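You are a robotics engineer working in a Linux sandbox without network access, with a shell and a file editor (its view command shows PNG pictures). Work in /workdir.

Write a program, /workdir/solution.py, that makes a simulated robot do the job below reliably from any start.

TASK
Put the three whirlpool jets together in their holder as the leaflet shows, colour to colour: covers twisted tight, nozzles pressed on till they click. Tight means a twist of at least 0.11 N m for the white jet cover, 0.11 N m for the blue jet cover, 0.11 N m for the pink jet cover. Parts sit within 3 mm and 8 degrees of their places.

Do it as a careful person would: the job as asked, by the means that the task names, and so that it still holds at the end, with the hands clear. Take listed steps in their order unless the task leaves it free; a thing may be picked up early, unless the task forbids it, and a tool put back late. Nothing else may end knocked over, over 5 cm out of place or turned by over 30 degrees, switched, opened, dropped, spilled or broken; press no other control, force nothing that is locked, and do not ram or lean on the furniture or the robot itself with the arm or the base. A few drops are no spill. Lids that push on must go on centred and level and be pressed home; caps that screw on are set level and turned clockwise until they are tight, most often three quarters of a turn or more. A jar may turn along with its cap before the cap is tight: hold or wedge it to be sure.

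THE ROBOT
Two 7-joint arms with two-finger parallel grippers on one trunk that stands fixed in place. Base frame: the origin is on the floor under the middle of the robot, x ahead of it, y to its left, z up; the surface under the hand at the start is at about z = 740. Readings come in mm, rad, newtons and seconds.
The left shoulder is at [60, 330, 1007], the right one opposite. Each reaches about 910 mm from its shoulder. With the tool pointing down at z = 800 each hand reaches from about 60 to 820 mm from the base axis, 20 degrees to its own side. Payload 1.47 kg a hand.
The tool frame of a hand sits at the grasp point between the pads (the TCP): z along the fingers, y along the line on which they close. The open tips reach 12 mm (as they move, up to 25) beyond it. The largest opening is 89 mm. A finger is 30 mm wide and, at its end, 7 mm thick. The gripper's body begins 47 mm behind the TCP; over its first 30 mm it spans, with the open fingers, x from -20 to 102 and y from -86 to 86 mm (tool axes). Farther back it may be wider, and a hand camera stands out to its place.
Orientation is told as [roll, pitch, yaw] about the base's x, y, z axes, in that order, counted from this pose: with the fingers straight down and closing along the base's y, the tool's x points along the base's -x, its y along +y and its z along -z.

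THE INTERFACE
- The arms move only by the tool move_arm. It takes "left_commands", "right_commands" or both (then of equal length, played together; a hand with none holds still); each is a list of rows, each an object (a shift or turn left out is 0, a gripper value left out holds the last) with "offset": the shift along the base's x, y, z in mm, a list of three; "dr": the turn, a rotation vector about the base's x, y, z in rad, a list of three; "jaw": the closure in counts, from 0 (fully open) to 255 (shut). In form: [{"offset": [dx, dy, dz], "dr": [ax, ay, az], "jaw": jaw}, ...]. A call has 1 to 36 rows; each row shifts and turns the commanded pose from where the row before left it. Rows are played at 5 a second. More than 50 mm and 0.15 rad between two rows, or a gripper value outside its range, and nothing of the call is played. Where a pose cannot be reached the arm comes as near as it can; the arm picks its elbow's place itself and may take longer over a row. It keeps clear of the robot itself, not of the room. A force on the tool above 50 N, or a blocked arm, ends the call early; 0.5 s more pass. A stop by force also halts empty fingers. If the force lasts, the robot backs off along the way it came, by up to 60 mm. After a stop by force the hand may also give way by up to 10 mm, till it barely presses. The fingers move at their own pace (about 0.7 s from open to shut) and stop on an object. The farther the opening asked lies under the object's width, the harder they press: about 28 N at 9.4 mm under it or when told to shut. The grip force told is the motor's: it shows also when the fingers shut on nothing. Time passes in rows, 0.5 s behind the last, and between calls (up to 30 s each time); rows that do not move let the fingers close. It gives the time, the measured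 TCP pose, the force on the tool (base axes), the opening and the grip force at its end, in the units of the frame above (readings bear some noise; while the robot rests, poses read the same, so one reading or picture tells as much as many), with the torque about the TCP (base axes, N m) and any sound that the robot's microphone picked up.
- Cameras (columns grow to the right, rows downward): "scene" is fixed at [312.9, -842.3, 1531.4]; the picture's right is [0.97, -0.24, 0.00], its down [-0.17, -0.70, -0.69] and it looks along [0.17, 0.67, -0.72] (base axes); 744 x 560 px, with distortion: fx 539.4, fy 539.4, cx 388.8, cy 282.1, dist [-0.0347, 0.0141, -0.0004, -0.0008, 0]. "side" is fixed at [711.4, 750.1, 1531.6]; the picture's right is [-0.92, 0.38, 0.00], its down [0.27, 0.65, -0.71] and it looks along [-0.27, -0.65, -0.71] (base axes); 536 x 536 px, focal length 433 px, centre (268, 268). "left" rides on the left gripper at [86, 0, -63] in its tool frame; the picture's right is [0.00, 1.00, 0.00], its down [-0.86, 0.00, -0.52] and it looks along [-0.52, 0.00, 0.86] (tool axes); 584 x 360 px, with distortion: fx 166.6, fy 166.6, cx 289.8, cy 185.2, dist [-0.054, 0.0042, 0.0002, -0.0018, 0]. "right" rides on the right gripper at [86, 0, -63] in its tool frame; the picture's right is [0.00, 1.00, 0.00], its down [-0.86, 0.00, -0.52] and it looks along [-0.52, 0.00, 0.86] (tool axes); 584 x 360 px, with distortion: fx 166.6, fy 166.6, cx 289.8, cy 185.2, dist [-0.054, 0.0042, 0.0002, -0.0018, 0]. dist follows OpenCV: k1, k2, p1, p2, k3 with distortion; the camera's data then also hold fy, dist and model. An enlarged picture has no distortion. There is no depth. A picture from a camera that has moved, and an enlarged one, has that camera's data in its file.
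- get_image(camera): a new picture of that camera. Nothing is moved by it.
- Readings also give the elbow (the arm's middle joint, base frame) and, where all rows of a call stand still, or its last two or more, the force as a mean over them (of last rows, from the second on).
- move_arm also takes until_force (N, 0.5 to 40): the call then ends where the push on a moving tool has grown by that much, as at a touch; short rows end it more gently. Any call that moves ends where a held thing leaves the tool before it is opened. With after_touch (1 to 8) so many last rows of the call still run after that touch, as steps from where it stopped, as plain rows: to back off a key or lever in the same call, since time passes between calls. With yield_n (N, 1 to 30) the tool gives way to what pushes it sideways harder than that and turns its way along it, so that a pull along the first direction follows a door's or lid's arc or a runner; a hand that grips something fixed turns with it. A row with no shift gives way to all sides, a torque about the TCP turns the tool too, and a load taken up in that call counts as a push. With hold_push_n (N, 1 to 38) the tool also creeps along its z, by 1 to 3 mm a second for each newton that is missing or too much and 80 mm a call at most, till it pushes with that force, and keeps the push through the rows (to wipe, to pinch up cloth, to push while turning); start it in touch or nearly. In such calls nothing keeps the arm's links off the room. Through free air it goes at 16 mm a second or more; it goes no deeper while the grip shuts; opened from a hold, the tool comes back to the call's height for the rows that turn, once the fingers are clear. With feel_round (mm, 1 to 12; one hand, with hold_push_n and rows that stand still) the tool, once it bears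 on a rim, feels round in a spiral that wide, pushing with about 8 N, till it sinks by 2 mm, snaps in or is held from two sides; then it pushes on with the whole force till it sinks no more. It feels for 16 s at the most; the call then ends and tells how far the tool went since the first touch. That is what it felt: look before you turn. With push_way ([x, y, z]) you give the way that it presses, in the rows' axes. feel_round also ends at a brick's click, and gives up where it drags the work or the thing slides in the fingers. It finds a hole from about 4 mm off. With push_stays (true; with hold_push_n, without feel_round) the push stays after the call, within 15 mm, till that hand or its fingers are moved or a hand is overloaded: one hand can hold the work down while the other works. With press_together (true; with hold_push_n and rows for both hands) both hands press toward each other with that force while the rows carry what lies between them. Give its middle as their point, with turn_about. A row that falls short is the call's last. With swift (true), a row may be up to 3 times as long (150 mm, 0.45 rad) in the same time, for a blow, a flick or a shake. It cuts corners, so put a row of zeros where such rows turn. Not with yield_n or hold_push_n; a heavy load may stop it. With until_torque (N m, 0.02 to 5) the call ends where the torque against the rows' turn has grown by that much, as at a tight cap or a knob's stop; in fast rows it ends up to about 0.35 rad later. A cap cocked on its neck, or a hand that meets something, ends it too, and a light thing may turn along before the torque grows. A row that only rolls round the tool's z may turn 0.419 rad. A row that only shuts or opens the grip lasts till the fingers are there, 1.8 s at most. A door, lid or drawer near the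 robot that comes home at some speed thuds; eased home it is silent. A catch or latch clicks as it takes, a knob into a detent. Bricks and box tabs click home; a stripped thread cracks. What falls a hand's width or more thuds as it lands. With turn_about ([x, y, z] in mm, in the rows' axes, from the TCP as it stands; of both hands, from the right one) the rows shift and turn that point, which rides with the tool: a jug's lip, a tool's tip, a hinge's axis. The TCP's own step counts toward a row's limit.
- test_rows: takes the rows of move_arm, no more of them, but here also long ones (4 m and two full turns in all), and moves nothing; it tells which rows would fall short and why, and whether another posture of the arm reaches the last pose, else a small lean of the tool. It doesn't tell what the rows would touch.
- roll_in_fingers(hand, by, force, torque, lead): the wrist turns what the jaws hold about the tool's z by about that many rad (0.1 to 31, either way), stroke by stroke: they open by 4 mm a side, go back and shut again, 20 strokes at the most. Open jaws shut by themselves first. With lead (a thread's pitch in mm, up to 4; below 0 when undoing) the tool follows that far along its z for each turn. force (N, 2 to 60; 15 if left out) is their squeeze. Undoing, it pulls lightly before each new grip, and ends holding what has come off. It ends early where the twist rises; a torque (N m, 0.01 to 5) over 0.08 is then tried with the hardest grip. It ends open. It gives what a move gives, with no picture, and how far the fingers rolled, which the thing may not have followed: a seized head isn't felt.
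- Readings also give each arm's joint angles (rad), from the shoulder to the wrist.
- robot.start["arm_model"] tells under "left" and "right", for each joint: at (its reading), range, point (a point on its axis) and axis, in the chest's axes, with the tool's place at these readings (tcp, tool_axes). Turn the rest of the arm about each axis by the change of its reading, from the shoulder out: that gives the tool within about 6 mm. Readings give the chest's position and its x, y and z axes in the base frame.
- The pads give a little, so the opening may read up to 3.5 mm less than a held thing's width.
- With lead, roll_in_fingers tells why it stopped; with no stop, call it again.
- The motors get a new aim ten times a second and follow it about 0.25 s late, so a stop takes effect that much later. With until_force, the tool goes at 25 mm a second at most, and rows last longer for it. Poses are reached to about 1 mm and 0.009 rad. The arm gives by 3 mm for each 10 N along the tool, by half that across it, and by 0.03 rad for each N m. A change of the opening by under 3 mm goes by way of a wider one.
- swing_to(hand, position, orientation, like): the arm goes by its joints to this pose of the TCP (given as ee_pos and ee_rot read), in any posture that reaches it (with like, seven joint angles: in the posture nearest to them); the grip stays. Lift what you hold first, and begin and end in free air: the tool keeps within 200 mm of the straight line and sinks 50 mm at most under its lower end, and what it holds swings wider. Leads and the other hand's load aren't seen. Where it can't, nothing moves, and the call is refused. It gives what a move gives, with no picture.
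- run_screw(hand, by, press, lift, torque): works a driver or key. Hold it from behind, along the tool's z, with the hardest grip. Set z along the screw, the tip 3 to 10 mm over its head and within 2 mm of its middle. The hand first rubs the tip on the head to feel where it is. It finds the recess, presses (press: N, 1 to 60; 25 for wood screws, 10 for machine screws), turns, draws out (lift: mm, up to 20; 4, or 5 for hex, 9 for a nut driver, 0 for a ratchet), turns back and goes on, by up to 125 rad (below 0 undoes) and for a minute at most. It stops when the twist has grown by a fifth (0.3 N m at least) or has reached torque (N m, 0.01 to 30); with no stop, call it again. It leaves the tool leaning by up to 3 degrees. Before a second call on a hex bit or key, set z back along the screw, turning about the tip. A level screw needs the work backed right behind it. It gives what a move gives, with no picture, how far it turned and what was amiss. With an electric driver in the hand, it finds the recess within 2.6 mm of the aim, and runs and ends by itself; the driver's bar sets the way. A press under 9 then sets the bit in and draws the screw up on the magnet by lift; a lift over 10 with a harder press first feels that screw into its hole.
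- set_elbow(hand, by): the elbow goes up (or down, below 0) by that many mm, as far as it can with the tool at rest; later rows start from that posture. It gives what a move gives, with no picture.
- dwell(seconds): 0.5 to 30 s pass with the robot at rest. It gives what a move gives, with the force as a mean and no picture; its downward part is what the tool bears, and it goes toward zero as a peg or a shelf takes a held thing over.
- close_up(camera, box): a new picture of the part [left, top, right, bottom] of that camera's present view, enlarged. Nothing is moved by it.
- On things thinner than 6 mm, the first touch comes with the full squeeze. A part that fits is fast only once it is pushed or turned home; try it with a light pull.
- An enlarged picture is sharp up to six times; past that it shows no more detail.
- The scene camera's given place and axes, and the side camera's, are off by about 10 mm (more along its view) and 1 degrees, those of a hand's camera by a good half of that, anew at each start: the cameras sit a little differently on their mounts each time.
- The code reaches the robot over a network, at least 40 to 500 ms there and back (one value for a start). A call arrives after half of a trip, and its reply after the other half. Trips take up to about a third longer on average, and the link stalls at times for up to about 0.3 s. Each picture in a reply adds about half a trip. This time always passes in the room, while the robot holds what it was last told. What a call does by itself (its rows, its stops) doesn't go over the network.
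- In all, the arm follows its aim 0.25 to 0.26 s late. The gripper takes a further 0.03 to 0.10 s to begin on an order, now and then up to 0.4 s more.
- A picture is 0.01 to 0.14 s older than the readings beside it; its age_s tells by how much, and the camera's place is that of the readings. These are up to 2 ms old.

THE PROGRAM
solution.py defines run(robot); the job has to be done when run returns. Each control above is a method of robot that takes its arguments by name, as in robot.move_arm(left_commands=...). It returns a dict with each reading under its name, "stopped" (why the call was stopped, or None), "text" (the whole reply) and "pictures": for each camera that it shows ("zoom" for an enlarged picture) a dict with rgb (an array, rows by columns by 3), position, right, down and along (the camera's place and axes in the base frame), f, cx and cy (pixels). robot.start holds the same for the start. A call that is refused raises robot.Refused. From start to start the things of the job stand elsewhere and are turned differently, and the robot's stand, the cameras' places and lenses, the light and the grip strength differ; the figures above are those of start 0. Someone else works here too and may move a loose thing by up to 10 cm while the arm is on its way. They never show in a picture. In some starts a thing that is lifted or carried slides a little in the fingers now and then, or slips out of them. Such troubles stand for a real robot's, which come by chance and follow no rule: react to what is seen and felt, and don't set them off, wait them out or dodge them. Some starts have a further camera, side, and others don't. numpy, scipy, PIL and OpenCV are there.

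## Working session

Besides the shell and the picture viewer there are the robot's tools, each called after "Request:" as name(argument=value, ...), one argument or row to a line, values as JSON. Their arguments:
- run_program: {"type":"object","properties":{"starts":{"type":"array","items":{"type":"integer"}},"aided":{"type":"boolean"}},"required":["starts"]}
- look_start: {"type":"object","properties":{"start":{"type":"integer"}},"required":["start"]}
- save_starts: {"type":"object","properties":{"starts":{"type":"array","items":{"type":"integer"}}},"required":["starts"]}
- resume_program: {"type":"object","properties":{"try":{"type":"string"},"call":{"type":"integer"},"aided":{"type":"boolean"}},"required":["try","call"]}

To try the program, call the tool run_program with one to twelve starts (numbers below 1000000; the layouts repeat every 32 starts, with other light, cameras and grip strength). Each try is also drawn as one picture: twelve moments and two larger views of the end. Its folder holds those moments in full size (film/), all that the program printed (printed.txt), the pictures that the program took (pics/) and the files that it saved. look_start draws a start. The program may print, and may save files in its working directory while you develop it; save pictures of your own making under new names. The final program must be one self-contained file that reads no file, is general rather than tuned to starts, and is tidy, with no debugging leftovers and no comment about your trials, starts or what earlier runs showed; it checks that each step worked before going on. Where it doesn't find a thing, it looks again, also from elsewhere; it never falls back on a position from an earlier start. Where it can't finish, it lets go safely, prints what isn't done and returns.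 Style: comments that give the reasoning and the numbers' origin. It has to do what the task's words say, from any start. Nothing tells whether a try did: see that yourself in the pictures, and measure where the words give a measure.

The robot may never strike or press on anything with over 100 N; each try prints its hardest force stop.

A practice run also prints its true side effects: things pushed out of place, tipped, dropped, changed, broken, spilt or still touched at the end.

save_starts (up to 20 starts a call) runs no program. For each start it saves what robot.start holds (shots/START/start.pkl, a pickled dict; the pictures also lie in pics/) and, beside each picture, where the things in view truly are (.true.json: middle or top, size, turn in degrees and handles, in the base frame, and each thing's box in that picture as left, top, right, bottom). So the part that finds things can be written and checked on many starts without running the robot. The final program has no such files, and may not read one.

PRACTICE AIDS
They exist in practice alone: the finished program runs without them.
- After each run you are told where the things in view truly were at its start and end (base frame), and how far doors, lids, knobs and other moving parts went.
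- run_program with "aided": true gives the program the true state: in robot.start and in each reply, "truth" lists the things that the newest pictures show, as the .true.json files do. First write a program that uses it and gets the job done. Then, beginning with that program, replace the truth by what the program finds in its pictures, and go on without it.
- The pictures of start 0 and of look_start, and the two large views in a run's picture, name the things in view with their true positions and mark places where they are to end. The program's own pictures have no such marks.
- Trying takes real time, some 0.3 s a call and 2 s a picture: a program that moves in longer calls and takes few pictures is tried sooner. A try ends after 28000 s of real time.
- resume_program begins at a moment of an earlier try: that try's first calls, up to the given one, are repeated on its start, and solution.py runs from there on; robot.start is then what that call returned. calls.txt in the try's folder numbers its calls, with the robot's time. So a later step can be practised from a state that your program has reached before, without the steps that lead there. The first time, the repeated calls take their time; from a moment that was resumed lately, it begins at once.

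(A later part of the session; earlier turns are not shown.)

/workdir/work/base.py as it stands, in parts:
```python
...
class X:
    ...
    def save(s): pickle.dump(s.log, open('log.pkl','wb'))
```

View /workdir/work/a.png

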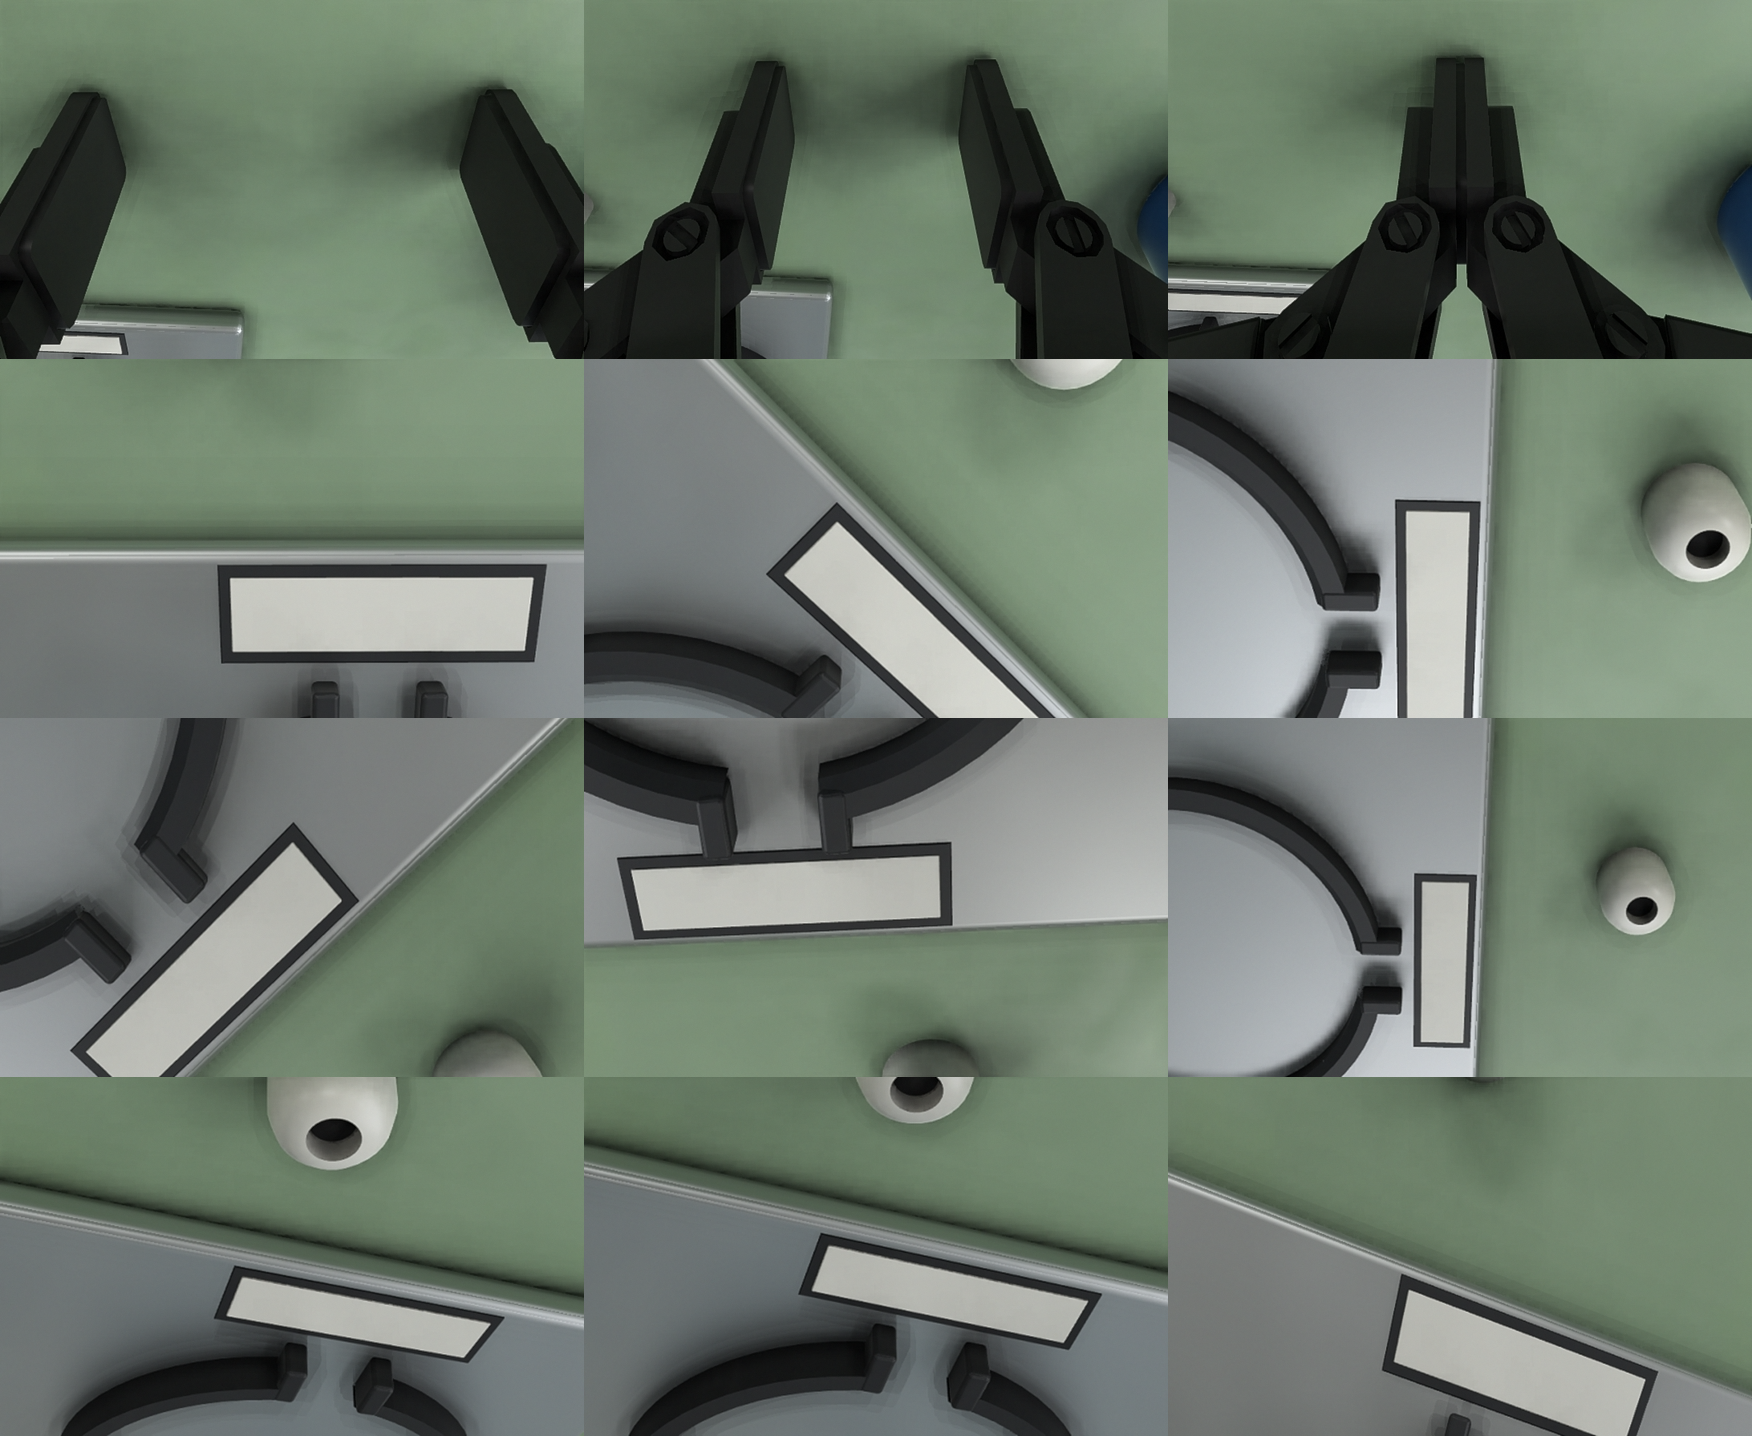

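View /workdir/work/b.png

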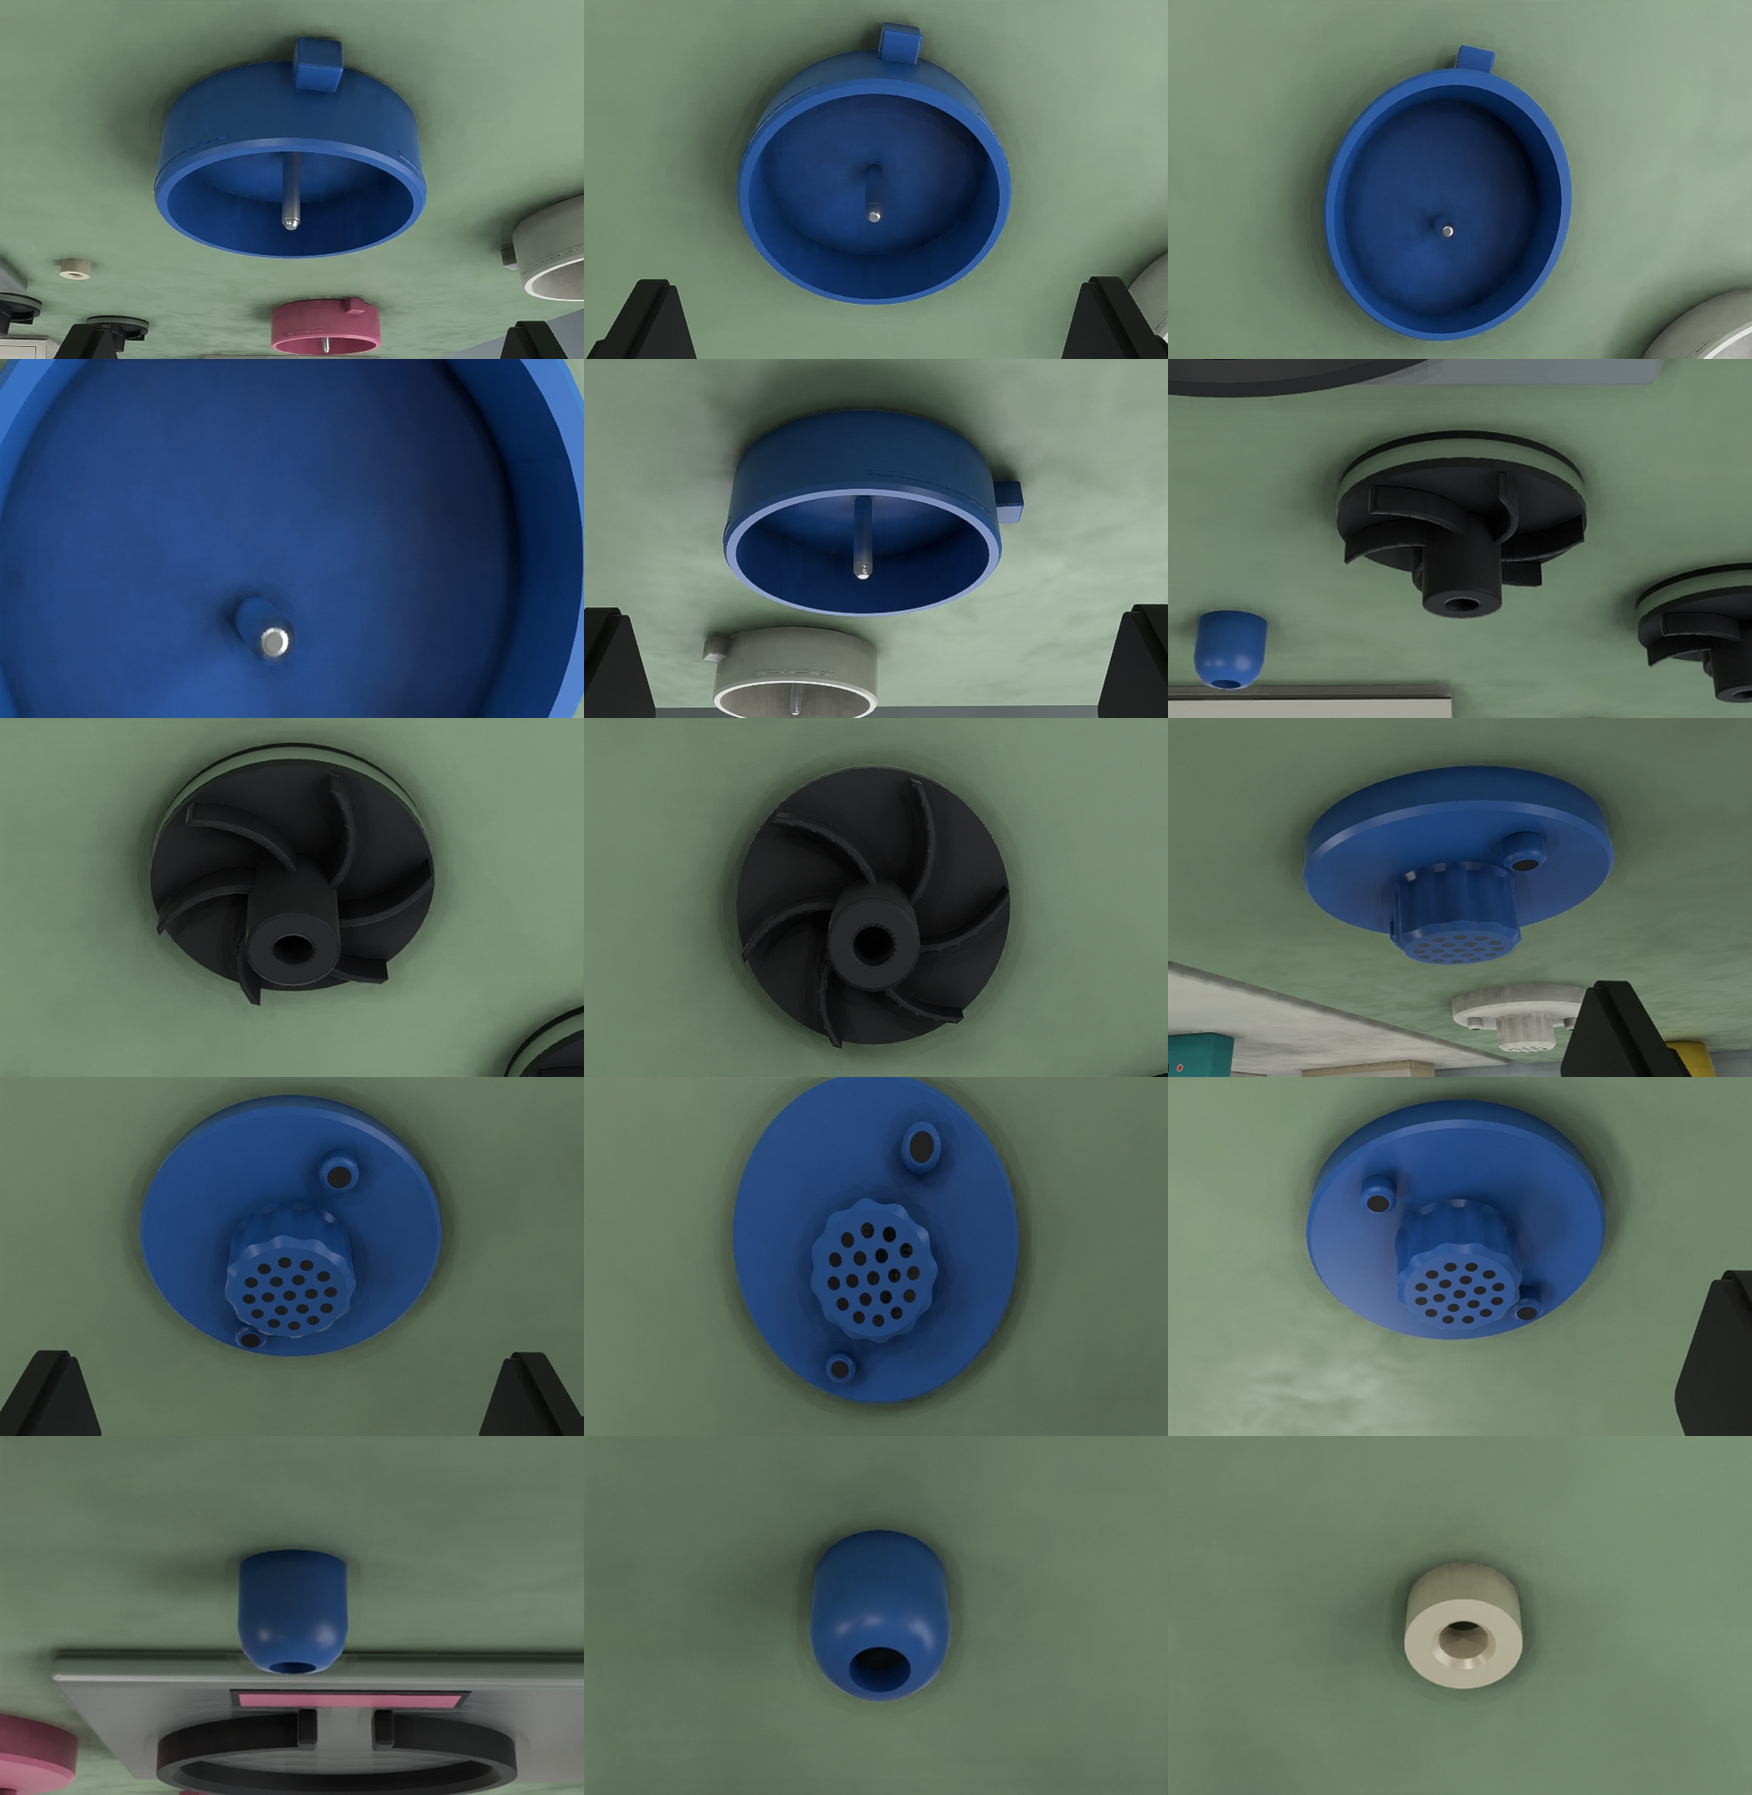

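```bash
cd /workdir; cat > work/ana.py <<'EOF'
import numpy as np, json, cv2
from PIL import Image
from scipy.spatial.transform import Rotation as Rot
from scipy.optimize import least_squares
from scipy.ndimage import map_coordinates, gaussian_filter
def load(path):
    d=json.load(open(path+'.json')); d['rgb']=np.array(Image.open(path+'.png').convert('RGB')); return d
def cam(d,c):
    R=np.array([d['right'],d['down'],d['along']],float).T
    U,_,V=np.linalg.svd(R); R=U@V
    return np.array(d['position'])+R@c[3:6], R@Rot.from_rotvec(c[:3]).as_matrix()
def proj(d,c,X):
    p,R=cam(d,c); q=(np.asarray(X)-p)@R
    k=1+(c[6] if len(c)>6 else 0)
    return q[...,:2]/q[...,2:]*d['f']*k+[d['cx'],d['cy']]
def back(d,c,uv,z):
    p,R=cam(d,c); uv=np.asarray(uv,float)
    r=np.concatenate([(uv-[d['cx'],d['cy']])/d['f'],np.ones(uv.shape[:-1]+(1,))],-1)@R.T
    return p+r*((z-p[2])/r[...,2:])
EOF
cat > work/cal1.py <<'EOF'
from ana import *
P='../runs/005_start0/pics/'
ids=[86,87,90,93,94,96,97,100,101,103,104,107,108,110,111,113,114]
obs=[]
for i in ids:
    d=load(P+'%03d_zoom'%i); g=d['rgb'].mean(2).astype(np.float32)
    ctr=proj(d,np.zeros(6),[476,68,745]); 
    if not(0<ctr[0]<584 and 0<ctr[1]<359): continue
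    m=(g>130).astype(np.uint8); n,lab=cv2.connectedComponents(m)
    l=lab[int(ctr[1]),int(ctr[0])]
    if l==0: print(i,'miss');continue
    cnt=cv2.findContours((lab==l).astype(np.uint8),cv2.RETR_EXTERNAL,cv2.CHAIN_APPROX_NONE)[0][0]
    q=cv2.approxPolyDP(cnt,4,True)[:,0].astype(float)
    if len(q)!=4 or q.min()<2 or q[:,1].max()>356 or q[:,0].max()>581: print(i,'bad');continue
    lines=[]
    for a,b in zip(q,np.roll(q,-1,0)):
        t=np.linspace(.15,.85,30)[:,None]; pts=a+(b-a)*t; nrm=np.array([(b-a)[1],-(b-a)[0]]); nrm/=np.linalg.norm(nrm)
        s=np.linspace(-2.5,2.5,21); S=pts[:,None]+s[None,:,None]*nrm
        v=map_coordinates(g,[S[...,1],S[...,0]],order=1); gr=np.abs(np.diff(v,axis=1))**2; o=(gr*(s[1:]+s[:-1])/2).sum(1)/gr.sum(1)
        e=pts+o[:,None]*nrm; c0=e.mean(0); nn=np.linalg.svd(e-c0)[2][1]; lines.append(np.r_[nn,-nn@c0])
    C=np.array([np.cross(lines[k-1],lines[k]) for k in range(4)]); C=C[:,:2]/C[:,2:]
    W=back(d,np.zeros(6),C,745); k=np.argsort(np.arctan2(W[:,1]-W[:,1].mean(),W[:,0]-W[:,0].mean()))
    obs.append((d,C[k],i)); W0=W[k]
for extra in (0,1):
  def res(x):
    c=x[:6]; X=x[6:18].reshape(4,3); o=x[18:20] if extra else 0
    return np.concatenate([(proj(d,c,X)+o-C).ravel() for d,C,_ in obs])
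  r=least_squares(res,np.r_[np.zeros(6),W0.ravel(),[0,0][:2*extra]],x_scale='jac')
  print(np.round(r.x[:6],4),r.x[18:],np.round(r.x[6:18].reshape(4,3),2),np.std(r.fun))
  X=r.x[6:18].reshape(4,3); print(np.linalg.norm(X-np.roll(X,1,0),axis=1))
  for (d,C,i),e in zip(obs,r.fun.reshape(-1,4,2)): print(i,np.round(e.mean(0),2),round(d['f']))
np.save('calL.npy',r.x[:6])
EOF
cd work; python3 cal1.py
```

```text
86 miss
87 miss
90 miss
93 miss
94 miss
96 bad
103 miss
104 miss
107 miss
108 miss
110 bad
111 bad
113 miss
114 miss
[-5.5400000e-02  5.7160000e-01 -1.0109000e+00 -9.3377800e+01
 -4.0537679e+03  6.6139873e+03] [] [[  561.2     64.03 -7009.07]
 [  565.75    74.82 -7009.25]
 [  521.11    93.74 -7006.34]
 [  516.49    83.03 -7006.13]] 0.155048208212316
[48.67097595 11.71024471 48.57724829 11.67126433]
97 [ 0. -0.] 292
100 [-0.04 -0.09] 986
101 [0.14 0.31] 293
[ 2.620000e-02 -1.073900e+00  1.678100e+00 -5.344070e+01  1.890041e+02
 -3.164900e+00] [-0.48885899 -0.86309891] [[444.06 203.51 847.33]
 [439.33 192.65 847.16]
 [484.4  173.   849.13]
 [489.21 183.8  849.32]] 0.08127695854346526
[49.30447297 11.84129272 49.21057806 11.8285492 ]
97 [-0.  0.] 292
100 [-0.  0.] 986
101 [-0.  0.] 293
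```

```bash
cd /workdir/work; python3 - <<'EOF'
from ana import *
P='../runs/005_start0/pics/'
for i,uv in ((86,(380,252)),(96,(215,205)),(100,(200,175)),(103,(275,245)),(110,(365,215))):
    print(i,back(load(P+'%03d_zoom'%i),np.zeros(6),uv,745))
EOF
```

```text
86 [488.9079315   74.87653644 745.        ]
96 [484.61563118  71.67403434 745.        ]
100 [478.66841935  74.92871835 745.        ]
103 [482.6900674   80.01678576 745.        ]
110 [485.88414507  75.97450733 745.        ]
```

```bash
cd /workdir/work; sed -i 's/\[476,68,745\]/[484,76,745]/' cal1.py; python3 cal1.py
```

```text
93 bad
96 bad
107 miss
108 miss
113 miss
114 miss
[ 1.16000e-02 -4.20000e-03  8.10000e-03  3.49200e-01  2.30006e+01
 -4.76468e+01] [] [[477.44  49.75 793.59]
 [489.5   49.72 793.67]
 [489.53  99.9  793.61]
 [477.52  99.99 793.55]] 0.3924480535654834
[50.23641246 12.05988013 50.180084   12.00381811]
86 [-0.16 -0.21] 960
87 [-0.02  0.12] 441
90 [0.19 0.09] 396
94 [-0.13  0.07] 439
97 [0.46 1.05] 292
100 [-0.11 -0.42] 986
101 [0.31 0.5 ] 293
103 [-0.03 -0.44] 989
104 [-0.16  0.08] 618
110 [0.01 0.32] 978
111 [0.23 0.03] 465
[ 1.03000e-02 -2.70000e-03  6.10000e-03 -7.67000e-02  5.62800e+00
 -1.96539e+01] [-0.54157547 -0.77219808] [[477.46  49.81 760.83]
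 [489.53  49.82 760.91]
 [489.43 100.01 760.9 ]
 [477.42 100.06 760.84]] 0.32261114220153775
[50.24146327 12.07066504 50.18611625 12.01337287]
86 [-0.03  0.06] 960
87 [-0.25 -0.18] 441
90 [ 0.31 -0.09] 396
94 [-0.17 -0.16] 439
97 [0.32 0.7 ] 292
100 [-0.05 -0.17] 986
101 [-0.05  0.03] 293
103 [ 0.1  -0.22] 989
104 [-0.28 -0.07] 618
110 [0.11 0.43] 978
111 [-0.   -0.33] 465
```

```bash
cd /workdir/work; sed -i 's/m=(g>130)/m=(g>0.7*g[int(ctr[1]),int(ctr[0])])/; s/ctr=proj(d,np.zeros(6),\[484,76,745\])/ctr=proj(d,np.array([.0103,-.0027,.0061,0,-3,-5]),[483.5,75,745])/' cal1.py; python3 cal1.py
```

```text
93 bad
96 bad
113 bad
[ 7.3000e-03 -1.7000e-03  5.8000e-03 -1.5310e-01 -1.0103e+00 -8.9812e+00] [] [[477.51  49.86 748.68]
 [489.56  49.86 748.77]
 [489.46  99.92 748.8 ]
 [477.43 100.02 748.76]] 0.5080125773675934
[50.16514954 12.04370661 50.06246762 12.02808209]
86 [-0.36 -0.55] 960
87 [-0.1  -0.08] 441
90 [0.56 0.31] 396
94 [0.05 0.13] 439
97 [0.62 0.92] 292
100 [-0.21 -0.35] 986
101 [0.28 0.52] 293
103 [-0.08 -0.88] 989
104 [-0.19 -0.15] 618
107 [ 0.13 -0.09] 984
108 [0.16 0.18] 552
110 [-0.11  0.56] 978
111 [0.38 0.2 ] 465
114 [-0.05  0.8 ] 452
[ 8.3000e-03 -2.0000e-03  5.4000e-03 -2.2160e-01 -1.0480e+00 -9.0489e+00] [-0.56016469 -0.80891323] [[477.48  49.85 748.66]
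 [489.54  49.86 748.74]
 [489.42  99.95 748.76]
 [477.38 100.05 748.73]] 0.44866378508317467
[50.1919751  12.05498542 50.09124557 12.03830096]
86 [-0.1  -0.25] 960
87 [-0.29 -0.38] 441
90 [ 0.37 -0.06] 396
94 [-0.15 -0.2 ] 439
97 [0.34 0.57] 292
100 [-0.1   0.03] 986
101 [-0.08  0.07] 293
103 [ 0.02 -0.64] 989
104 [-0.33 -0.31] 618
107 [0.34 0.07] 984
108 [ 0.03 -0.09] 552
110 [-0.02  0.63] 978
111 [ 0.13 -0.19] 465
114 [-0.16  0.77] 452
```

```bash
cd /workdir/work; cat > meas.py <<'EOF'
from ana import *
import sys
P='../runs/005_start0/pics/'
def circ(c,r,z,a0=0,a1=2*np.pi,n=90):
    a=np.linspace(a0,a1,n,endpoint=False)
    return np.c_[c[0]+r*np.cos(a),c[1]+r*np.sin(a),np.full(n,z)]
def pj(d,c,X): return proj(d,c,X)-0.5
def bk(d,c,uv,z): return back(d,c,np.asarray(uv)+0.5,z)
def rect(d,c,ctr,z,half,res,gam=1.0):
    g=np.arange(-half,half+1e-6,res); X,Y=np.meshgrid(g,-g)
    uv=pj(d,c,np.dstack([ctr[0]+X,ctr[1]+Y,np.full_like(X,z)])).astype(np.float32)
    im=cv2.remap(d['rgb'],uv[...,0],uv[...,1],cv2.INTER_CUBIC)
    return (255*(im/255.)**gam).astype(np.uint8)
def edge(d,c,X,T,w):
    uv=pj(d,c,X); t=pj(d,c,X+0.01*T)-uv; t/=np.linalg.norm(t,axis=1)[:,None]; n=np.c_[t[:,1],-t[:,0]]
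    im=np.sqrt(gaussian_filter(d['rgb'].astype(float),(0.7,0.7,0)))
    s=np.arange(-w,w+.01,.25); S=uv[:,None]+s[None,:,None]*n[:,None]
    v=np.stack([sum(map_coordinates(im[...,k],[S[...,1]+j*t[:,1:2],S[...,0]+j*t[:,0:1]],order=3) for j in (-2,-1,0,1,2)) for k in range(3)],-1)
    g=np.linalg.norm(np.gradient(v,axis=1),axis=2); k=g.argmax(1); ok=(k>0)&(k<len(s)-1)&(uv[:,0]>4)&(uv[:,0]<580)&(uv[:,1]>4)&(uv[:,1]<355)
    return uv+s[k][:,None]*n,n,ok
def fitc(ds,c,x0,near=None,ws=(6,3,2)):
    x=np.array(x0,float)
    for w in ws:
        O=[]
        for d in ds:
            a=np.linspace(0,2*np.pi,120,endpoint=False)
            if near is not None:
                p,_=cam(d,c); a=np.arctan2(p[1]-x[1],p[0]-x[0])+np.linspace(near[0],near[1],80)
            U=np.c_[np.cos(a),np.sin(a),0*a]; X=U*x[2]+[x[0],x[1],x[3]]
            e,n,ok=edge(d,c,X,np.c_[-U[:,1],U[:,0],0*a],w); O.append((d,U[ok],e[ok],n[ok]))
        r=least_squares(lambda x:np.concatenate([((pj(d,c,U*x[2]+[x[0],x[1],x[3]])-e)*n).sum(1) for d,U,e,n in O]),x,loss='cauchy',f_scale=.5); x=r.x
    return np.round(x,2),round(float(np.median(np.abs(r.fun))),2)
cL=np.array([8.3e-3,-2.0e-3,5.4e-3,-.22,-1.05,-9.05])
L=lambda *i:[load(P+'%03d_zoom'%k) for k in i]
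if __name__=='__main__':
    ds=L(117,119,122,125)
    print('rim in',fitc(ds,cL,[410,284,39.5,772]))
    print('rim out',fitc(ds,cL,[410,284,43,772],near=(-1.2,1.2),ws=(3,2)))
    print('bottom',fitc(L(117,119,125),cL,[410,284,44,740],near=(-1.2,1.2)))
    ds=L(128,130,132)
    print('imp disc',fitc(ds,cL,[663,110,26,746]))
    print('imp hub',fitc(ds,cL,[663,110,8,765]))
    print('imp hole',fitc(ds,cL,[663,110,3.5,765]))
    ds=L(87,90,94,97,101,104,108,111,114)
    print('ring in',fitc(ds,cL,[550,75,45.5,758]))
    print('ring out',fitc(ds,cL,[550,75,51,758]))
    a=rect(L(87)[0],cL,(540,75),758,75,.2,.7); b=rect(L(122)[0],cL,(410,284),754,75,.2,.7)
    Image.fromarray(np.hstack([a,b])).save('a.png')
EOF
python3 meas.py
```

```text
rim in (array([411.1 , 284.63,  39.78, 770.16]), 0.73)
rim out (array([409.69, 283.61,  42.32, 771.37]), 0.57)
bottom (array([409.24, 283.09,  44.15, 742.24]), 0.71)
imp disc (array([663.75, 109.58,  26.48, 746.01]), 0.43)
imp hub (array([663.42, 109.95,   8.08, 764.75]), 0.28)
imp hole (array([663.02, 109.94,   3.24, 765.31]), 0.26)
ring in (array([550.56,  74.76,  46.32, 757.37]), 0.59)
ring out (array([550.86,  75.04,  51.17, 755.57]), 0.25)
```

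View /workdir/work/a.png

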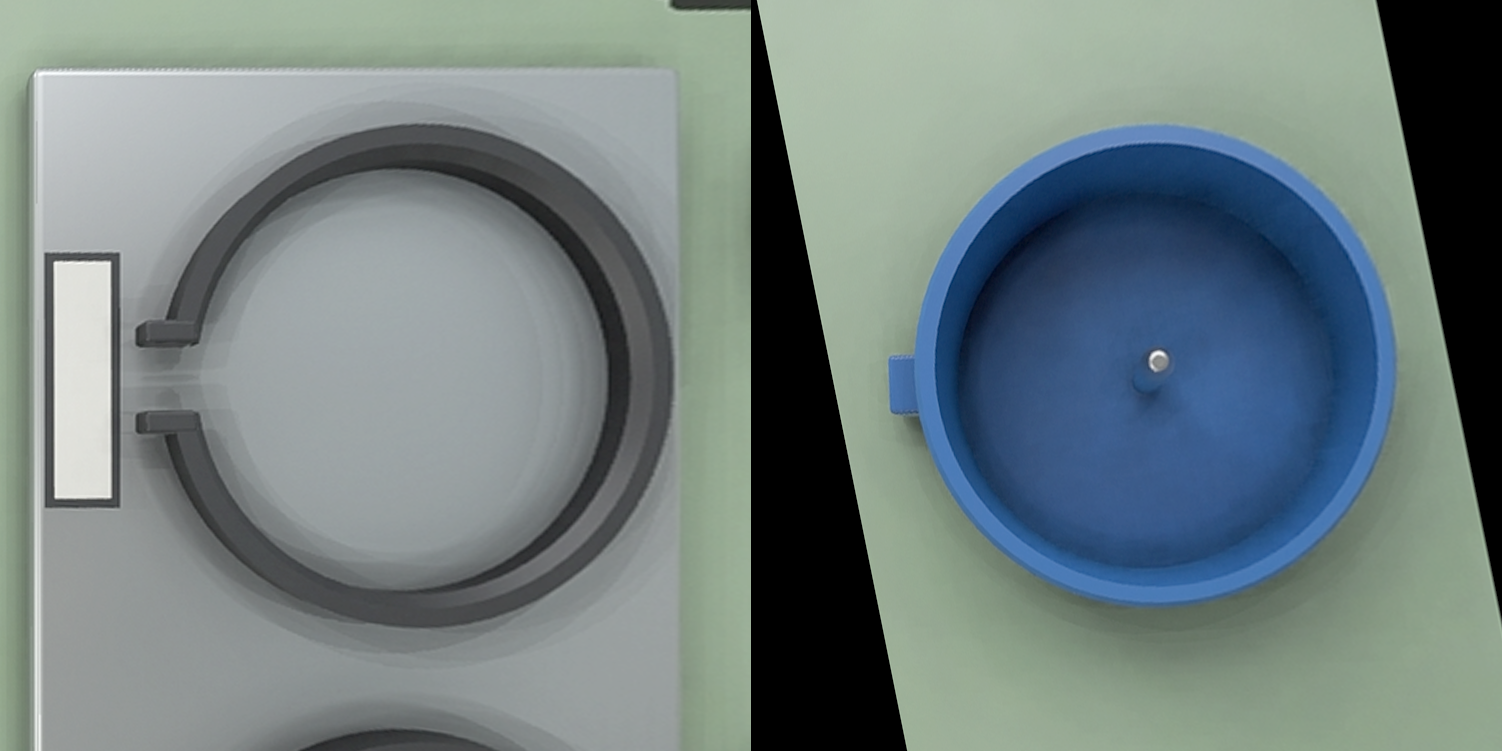

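```bash
cd /workdir/work; cat > meas2.py <<'EOF'
from meas import *
def over(d,c,curves,sc=2):
    im=cv2.resize((255*(d['rgb']/255.)**.7).astype(np.uint8),None,fx=sc,fy=sc,interpolation=cv2.INTER_CUBIC)
    for X,col in curves:
        for u in (pj(d,c,X)+.5)*sc-.5: cv2.circle(im,(int(round(u[0])),int(round(u[1]))),1,col,-1)
    return im
R_=(255,0,0);Y_=(255,255,0);C_=(0,255,255)
if __name__=='__main__':
    for d in L(117,119,122,125):
        print(fitc([d],cL,[410,284,40,772],ws=(4,3,2)))
    ims=[over(d,cL,[(circ((410,284),40,772),R_),(circ((410,284),44,771),Y_),(circ((410,284),44,740),Y_),(circ((410,284),2.5,770,n=12),C_),(circ((410,284),2.5,743,n=12),C_)])[:,260:900] for d in L(117,119,122,125)]
    Image.fromarray(np.vstack([np.hstack(ims[:2]),np.hstack(ims[2:])])).save('a.png')
EOF
python3 meas2.py
```

```text
(array([2.6901e+02, 2.5977e+02, 3.7000e-01, 8.3600e+02]), 0.18)
(array([ 1872.62,   585.48,   701.17, -1332.28]), 0.38)
(array([445.57, 355.61, 199.67, 266.82]), 0.75)
(array([   463.91,  31311.97,   6988.52, -14678.28]), 0.8)
```

View /workdir/work/a.png

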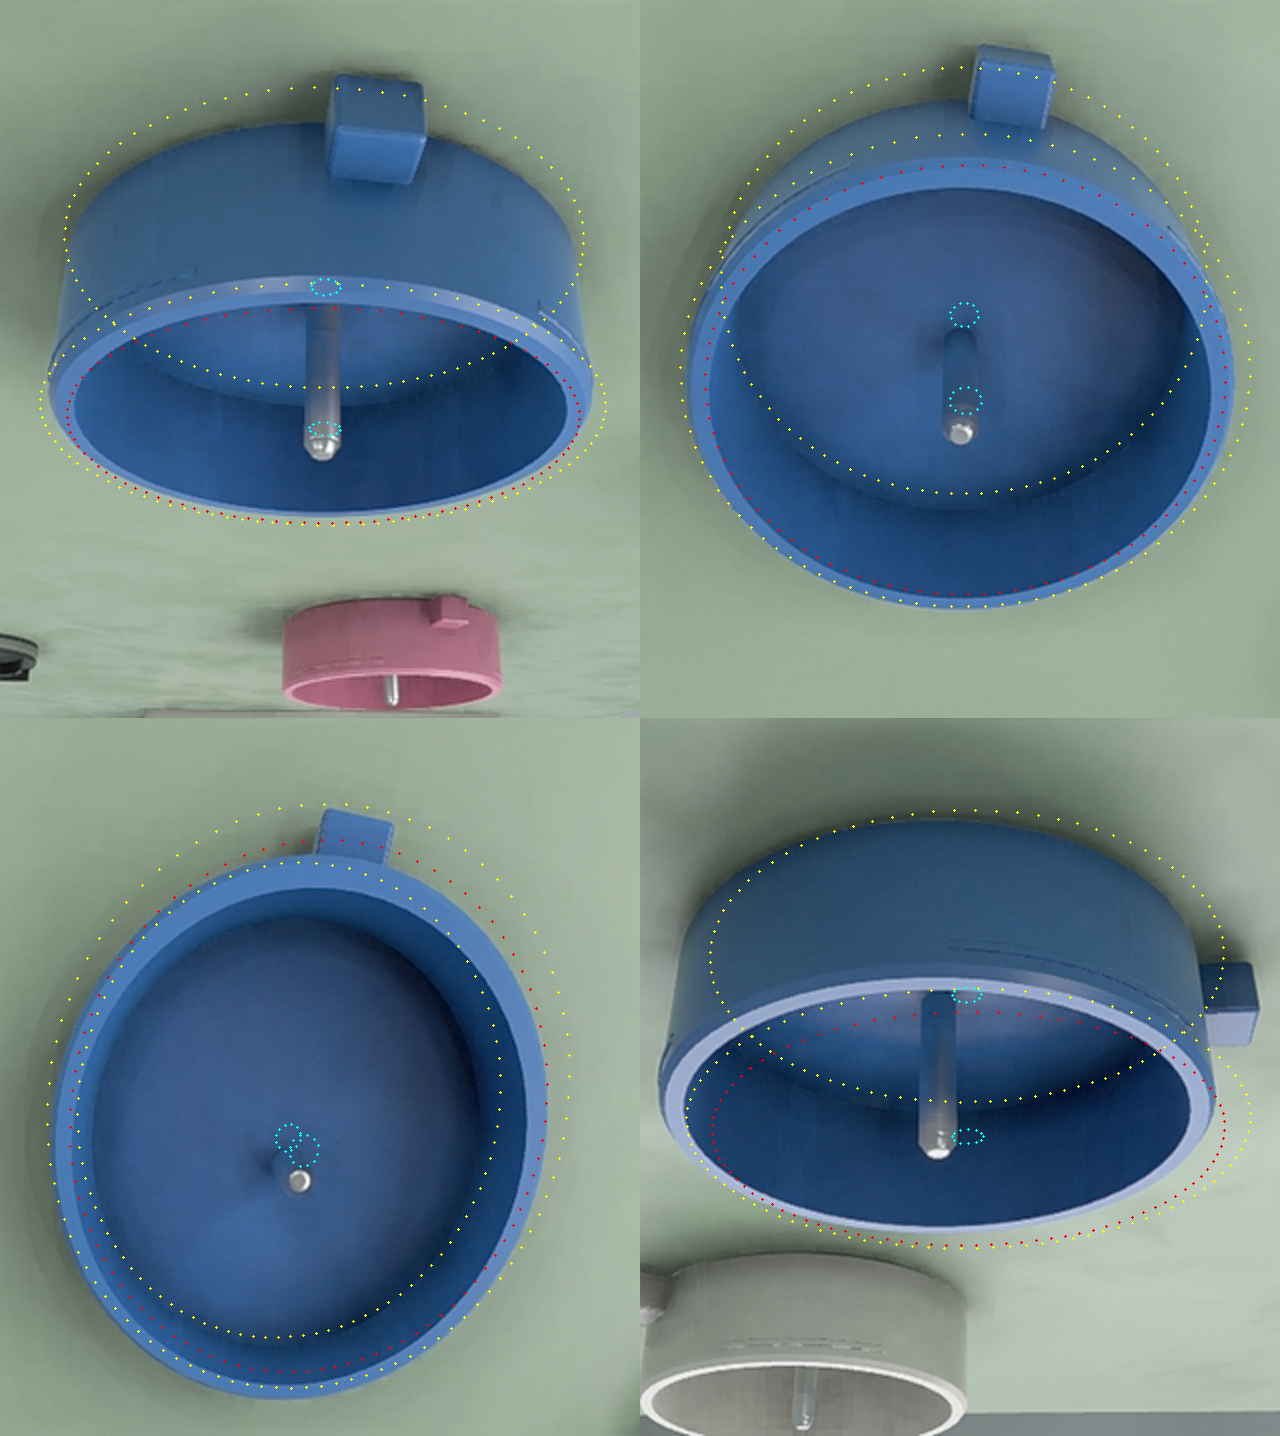

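```bash
cd /workdir/work; cat > meas3.py <<'EOF'
from meas2 import *
def tri(ds,c,uvs):
    r=least_squares(lambda X:np.concatenate([pj(d,c,X)-u for d,u in zip(ds,uvs)]),[400,280,760.]); return np.round(r.x,2),np.round(np.abs(r.fun).max(),1)
ds=L(117,119,122,125)
print('pin top',tri(ds,cL,[((322+260)/2,455/2),((961-640+260)/2,434/2),((299+260)/2,(1181-718)/2),((937-640+260)/2,(1152-718)/2)]))
print('rim in',fitc(ds,cL,[414.8,283.6,39.5,768],ws=(8,4,2)))
x=fitc(ds,cL,[414.8,283.6,39.5,768],ws=(8,4,2))[0]
print('rim top out',fitc(ds,cL,[x[0],x[1],42.5,x[3]],near=(-1.2,1.2),ws=(2,2)))
print('bottom',fitc(L(117,119,125),cL,[x[0],x[1],44,740],near=(-1.2,1.2),ws=(4,2)))
print('lug top corner A',tri(L(117,119,122),cL,[((336+260)/2,136/2),((982-640+260)/2,66/2),((326+260)/2,(809-718)/2)]))
print('lug top corner B',tri(L(117,119,122),cL,[((425+260)/2,141/2),((1055-640+260)/2,76/2),((394+260)/2,(822-718)/2)]))
# right camera by the cover's dots
from scipy.ndimage import label, center_of_mass
obs=[]
for i in (138,140,143,145,147,136):
    d=L(i)[0]; im=d['rgb'].astype(float); m=(im[...,2]<im[...,0]+15+(30 if i==136 else 0))&(im[...,1]<im[...,2]+6)&(im.max(2)<(110 if i==136 else 60))
    lab,n=label(m); pts=np.array([center_of_mass(lab==k)[::-1] for k in range(1,n+1) if 12<(lab==k).sum()<900]); ar=np.array([(lab==k).sum() for k in range(1,n+1) if 12<(lab==k).sum()<900])
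    print(i,len(pts),ar)
    obs.append((d,pts,ar))
import pickle; pickle.dump(obs,open('dots.pkl','wb'))
for d,pts,ar in obs[:2]:
    W=bk(d,np.zeros(6),pts,772); c=np.median(W,0); print(c); print(np.round(np.c_[np.hypot(*(W-c)[:,:2].T),np.degrees(np.arctan2((W-c)[:,1],(W-c)[:,0]))],1).tolist())
EOF
python3 meas3.py
```

```text
pin top (array([414.74, 284.35, 772.64]), np.float64(0.4))
rim in (array([414.74, 284.15,  39.93, 768.26]), 0.25)
rim top out (array([414.85, 284.19,  42.97, 768.34]), 0.22)
bottom (array([414.88, 284.28,  44.13, 741.77]), 0.19)
lug top corner A (array([362.55, 277.1 , 751.97]), np.float64(1.0))
lug top corner B (array([361.84, 288.32, 751.59]), np.float64(1.4))
138 21 [325  64  63  63  59  58  57  59  57  54  54  55  50  51  49  52  46  46
  48  44 155]
140 21 [497 112 103 107  99  97 100  98  93  85  92  86  86  81  73  80  75  74
  71  69 183]
143 25 [ 13  22  18  16 251  69  66  66  65  63  60  62  59  62  58 187  54  58
  55  56  53  54  51  52  47]
145 23 [414  26 331  67  69  69  61  62  60  64  57  56  57  57  57  53  52  54
  55  47  47  45 150]
147 21 [223  48  47  52  51  47  47  48  43  42  45  43  44  42  43  42 149  43
  41  38  36]
136 34 [ 17  29 239  52  75 155  53 274  40  17  39  16  54  54  55  47  51  54
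  47  46  42  44  47  42  24  37  39  39  40  45  42  40 502  15]
[ 420.91122887 -478.7016429   772.        ]
[[39.3, 127.3], [11.6, 152.1], [11.6, 121.6], [11.7, -177.5], [11.8, 91.2], [6.1, 121.6], [6.2, -177.2], [11.8, -147.7], [11.9, 61.5], [6.3, 61.9], [0.0, 0.0], [6.3, -118.1], [11.8, -117.9], [11.8, 32.3], [6.2, 2.9], [6.1, -58.3], [11.7, -88.3], [11.7, 2.7], [11.6, -58.3], [11.6, -27.5], [21.3, -68.5]]
[ 420.43204562 -478.61929078  772.        ]
[[32.4, 121.9], [12.0, 151.9], [12.0, 121.9], [11.9, -178.1], [12.1, 91.7], [6.3, 121.6], [6.3, -178.2], [12.0, -147.8], [12.0, 62.2], [6.4, 61.8], [0.0, 0.0], [6.3, -118.1], [11.9, -117.6], [12.1, 32.4], [6.4, 2.3], [6.3, -57.3], [11.9, -88.1], [12.0, 2.4], [12.0, -57.7], [12.0, -27.4], [29.9, -57.7]]
```

```bash
cd /workdir/work; cat > meas4.py <<'EOF'
from meas2 import *
import pickle
obs=pickle.load(open('dots.pkl','rb'))
def dots(x):
    cx,cy,z,yaw,r1,r2,rs,zs=x
    pts=[(0,0,z)]+[(r1*np.cos(yaw+k*np.pi/3),r1*np.sin(yaw+k*np.pi/3),z) for k in range(6)]+[(r2*np.cos(yaw+k*np.pi/6),r2*np.sin(yaw+k*np.pi/6),z) for k in range(12)]+[(s*rs*np.cos(yaw),s*rs*np.sin(yaw),zs) for s in (1,-1)]
    return np.array(pts)+[cx,cy,0]
x=np.r_[np.zeros(6),420,-478,772,np.radians(122),6.3,12,33,758]
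M=[]
for d,pts,ar in obs[:5]:
    u=pj(d,x[:6],dots(x[6:])); sm=pts[(ar>34)&(ar<125)]
    u=u+np.median(sm,0)-np.median(u[:19],0)
    u=u+sm.mean(0)-u[:19].mean(0)
    k=[np.linalg.norm(pts-p,axis=1).argmin() for p in u]; M.append((d,pts[k]))
r=least_squares(lambda x:np.concatenate([(pj(d,x[:6],dots(x[6:]))-p).ravel() for d,p in M]+[[10*(x[8]-772)]]),x,loss='cauchy',x_scale='jac')
print(np.round(r.x,4),np.median(np.abs(r.fun))); cR=r.x[:6]; np.save('calR.npy',cR); c=r.x[6:8]
ds=L(138,140,143,145,147,136)
print('disc top',fitc(ds,cR,[*c,47.5,752],near=(-1.2,1.2),ws=(3,2)))
print('disc bottom',fitc(L(138,143,145,147,136),cR,[*c,49,740],near=(-1.2,1.2),ws=(3,2)))
print('disc far',fitc(ds,cR,[*c,49,751],near=(1.6,4.7),ws=(3,2)))
print('stud dot',fitc(ds[:5],cR,[*dots(r.x[6:])[19,:2],3.3,r.x[13]],ws=(3,2)))
ds=L(150,152)+[load('../runs/004_start0/pics/031_zoom')]
print('noz hole',fitc(ds,cR,[418,-189,4,757.5],ws=(6,3,2)))
print('noz bottom',fitc(ds,cR,[418,-189,9.5,740],near=(-1.2,1.2),ws=(6,3,2)))
n=fitc(ds,cR,[418,-189,4,757.5],ws=(6,3,2))[0]
s=dots(r.x[6:])[19]
a=over(L(136)[0],cR,[(circ(c,49,740),R_),(circ(c,49,751),Y_),(circ(c,19,772),Y_),(circ(c,19,752),R_),(circ(s,5.5,752,n=20),C_),(circ(s,3.3,s[2],n=20),C_)],3)[100:800,380:1380]
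b=over(ds[0],cR,[(circ(n,9.5,740),R_),(circ(n,9.5,750),Y_),(circ(n,8.5,754),C_),(circ(n,6.5,756.5),R_),(circ(n,4,757.5),Y_)],4)[350:1050,900:1450]
Image.fromarray(np.hstack([a,b])).save('a.png')
d=L(154)[0]; W=bk(d,cR,np.array([(1405-1168,1641-1436),(1523-1168,1641-1436),(1432-1168,1643-1436),(1495-1168,1643-1436),(1439-1168,1640-1436),(1488-1168,1640-1436)]),748); print(W[1]-W[0],W[3]-W[2],W[5]-W[4])
EOF
python3 meas4.py
```

```text
[-1.830000e-02  9.000000e-04  5.000000e-04 -3.833000e-01 -4.157200e+00
  8.230000e-02  4.191501e+02 -4.778696e+02  7.720003e+02  2.130300e+00
  6.219600e+00  1.176540e+01  3.403330e+01  7.589706e+02] 0.138126852897841
disc top (array([ 419.58, -477.94,   48.11,  752.07]), 0.39)
disc bottom (array([ 419.09, -478.09,   48.09,  739.  ]), 0.28)
disc far (array([ 419.23, -477.84,   48.04,  750.21]), 0.29)
stud dot (array([ 401.1 , -449.02,    3.23,  759.03]), 0.25)
noz hole (array([ 418.31, -188.4 ,    3.92,  756.48]), 0.25)
noz bottom (array([ 418.28, -188.32,    9.58,  738.95]), 0.03)
[ 0.03471955 15.87662473  0.        ] [0.01870366 8.48837719 0.        ] [0.01435263 6.58816399 0.        ]
```

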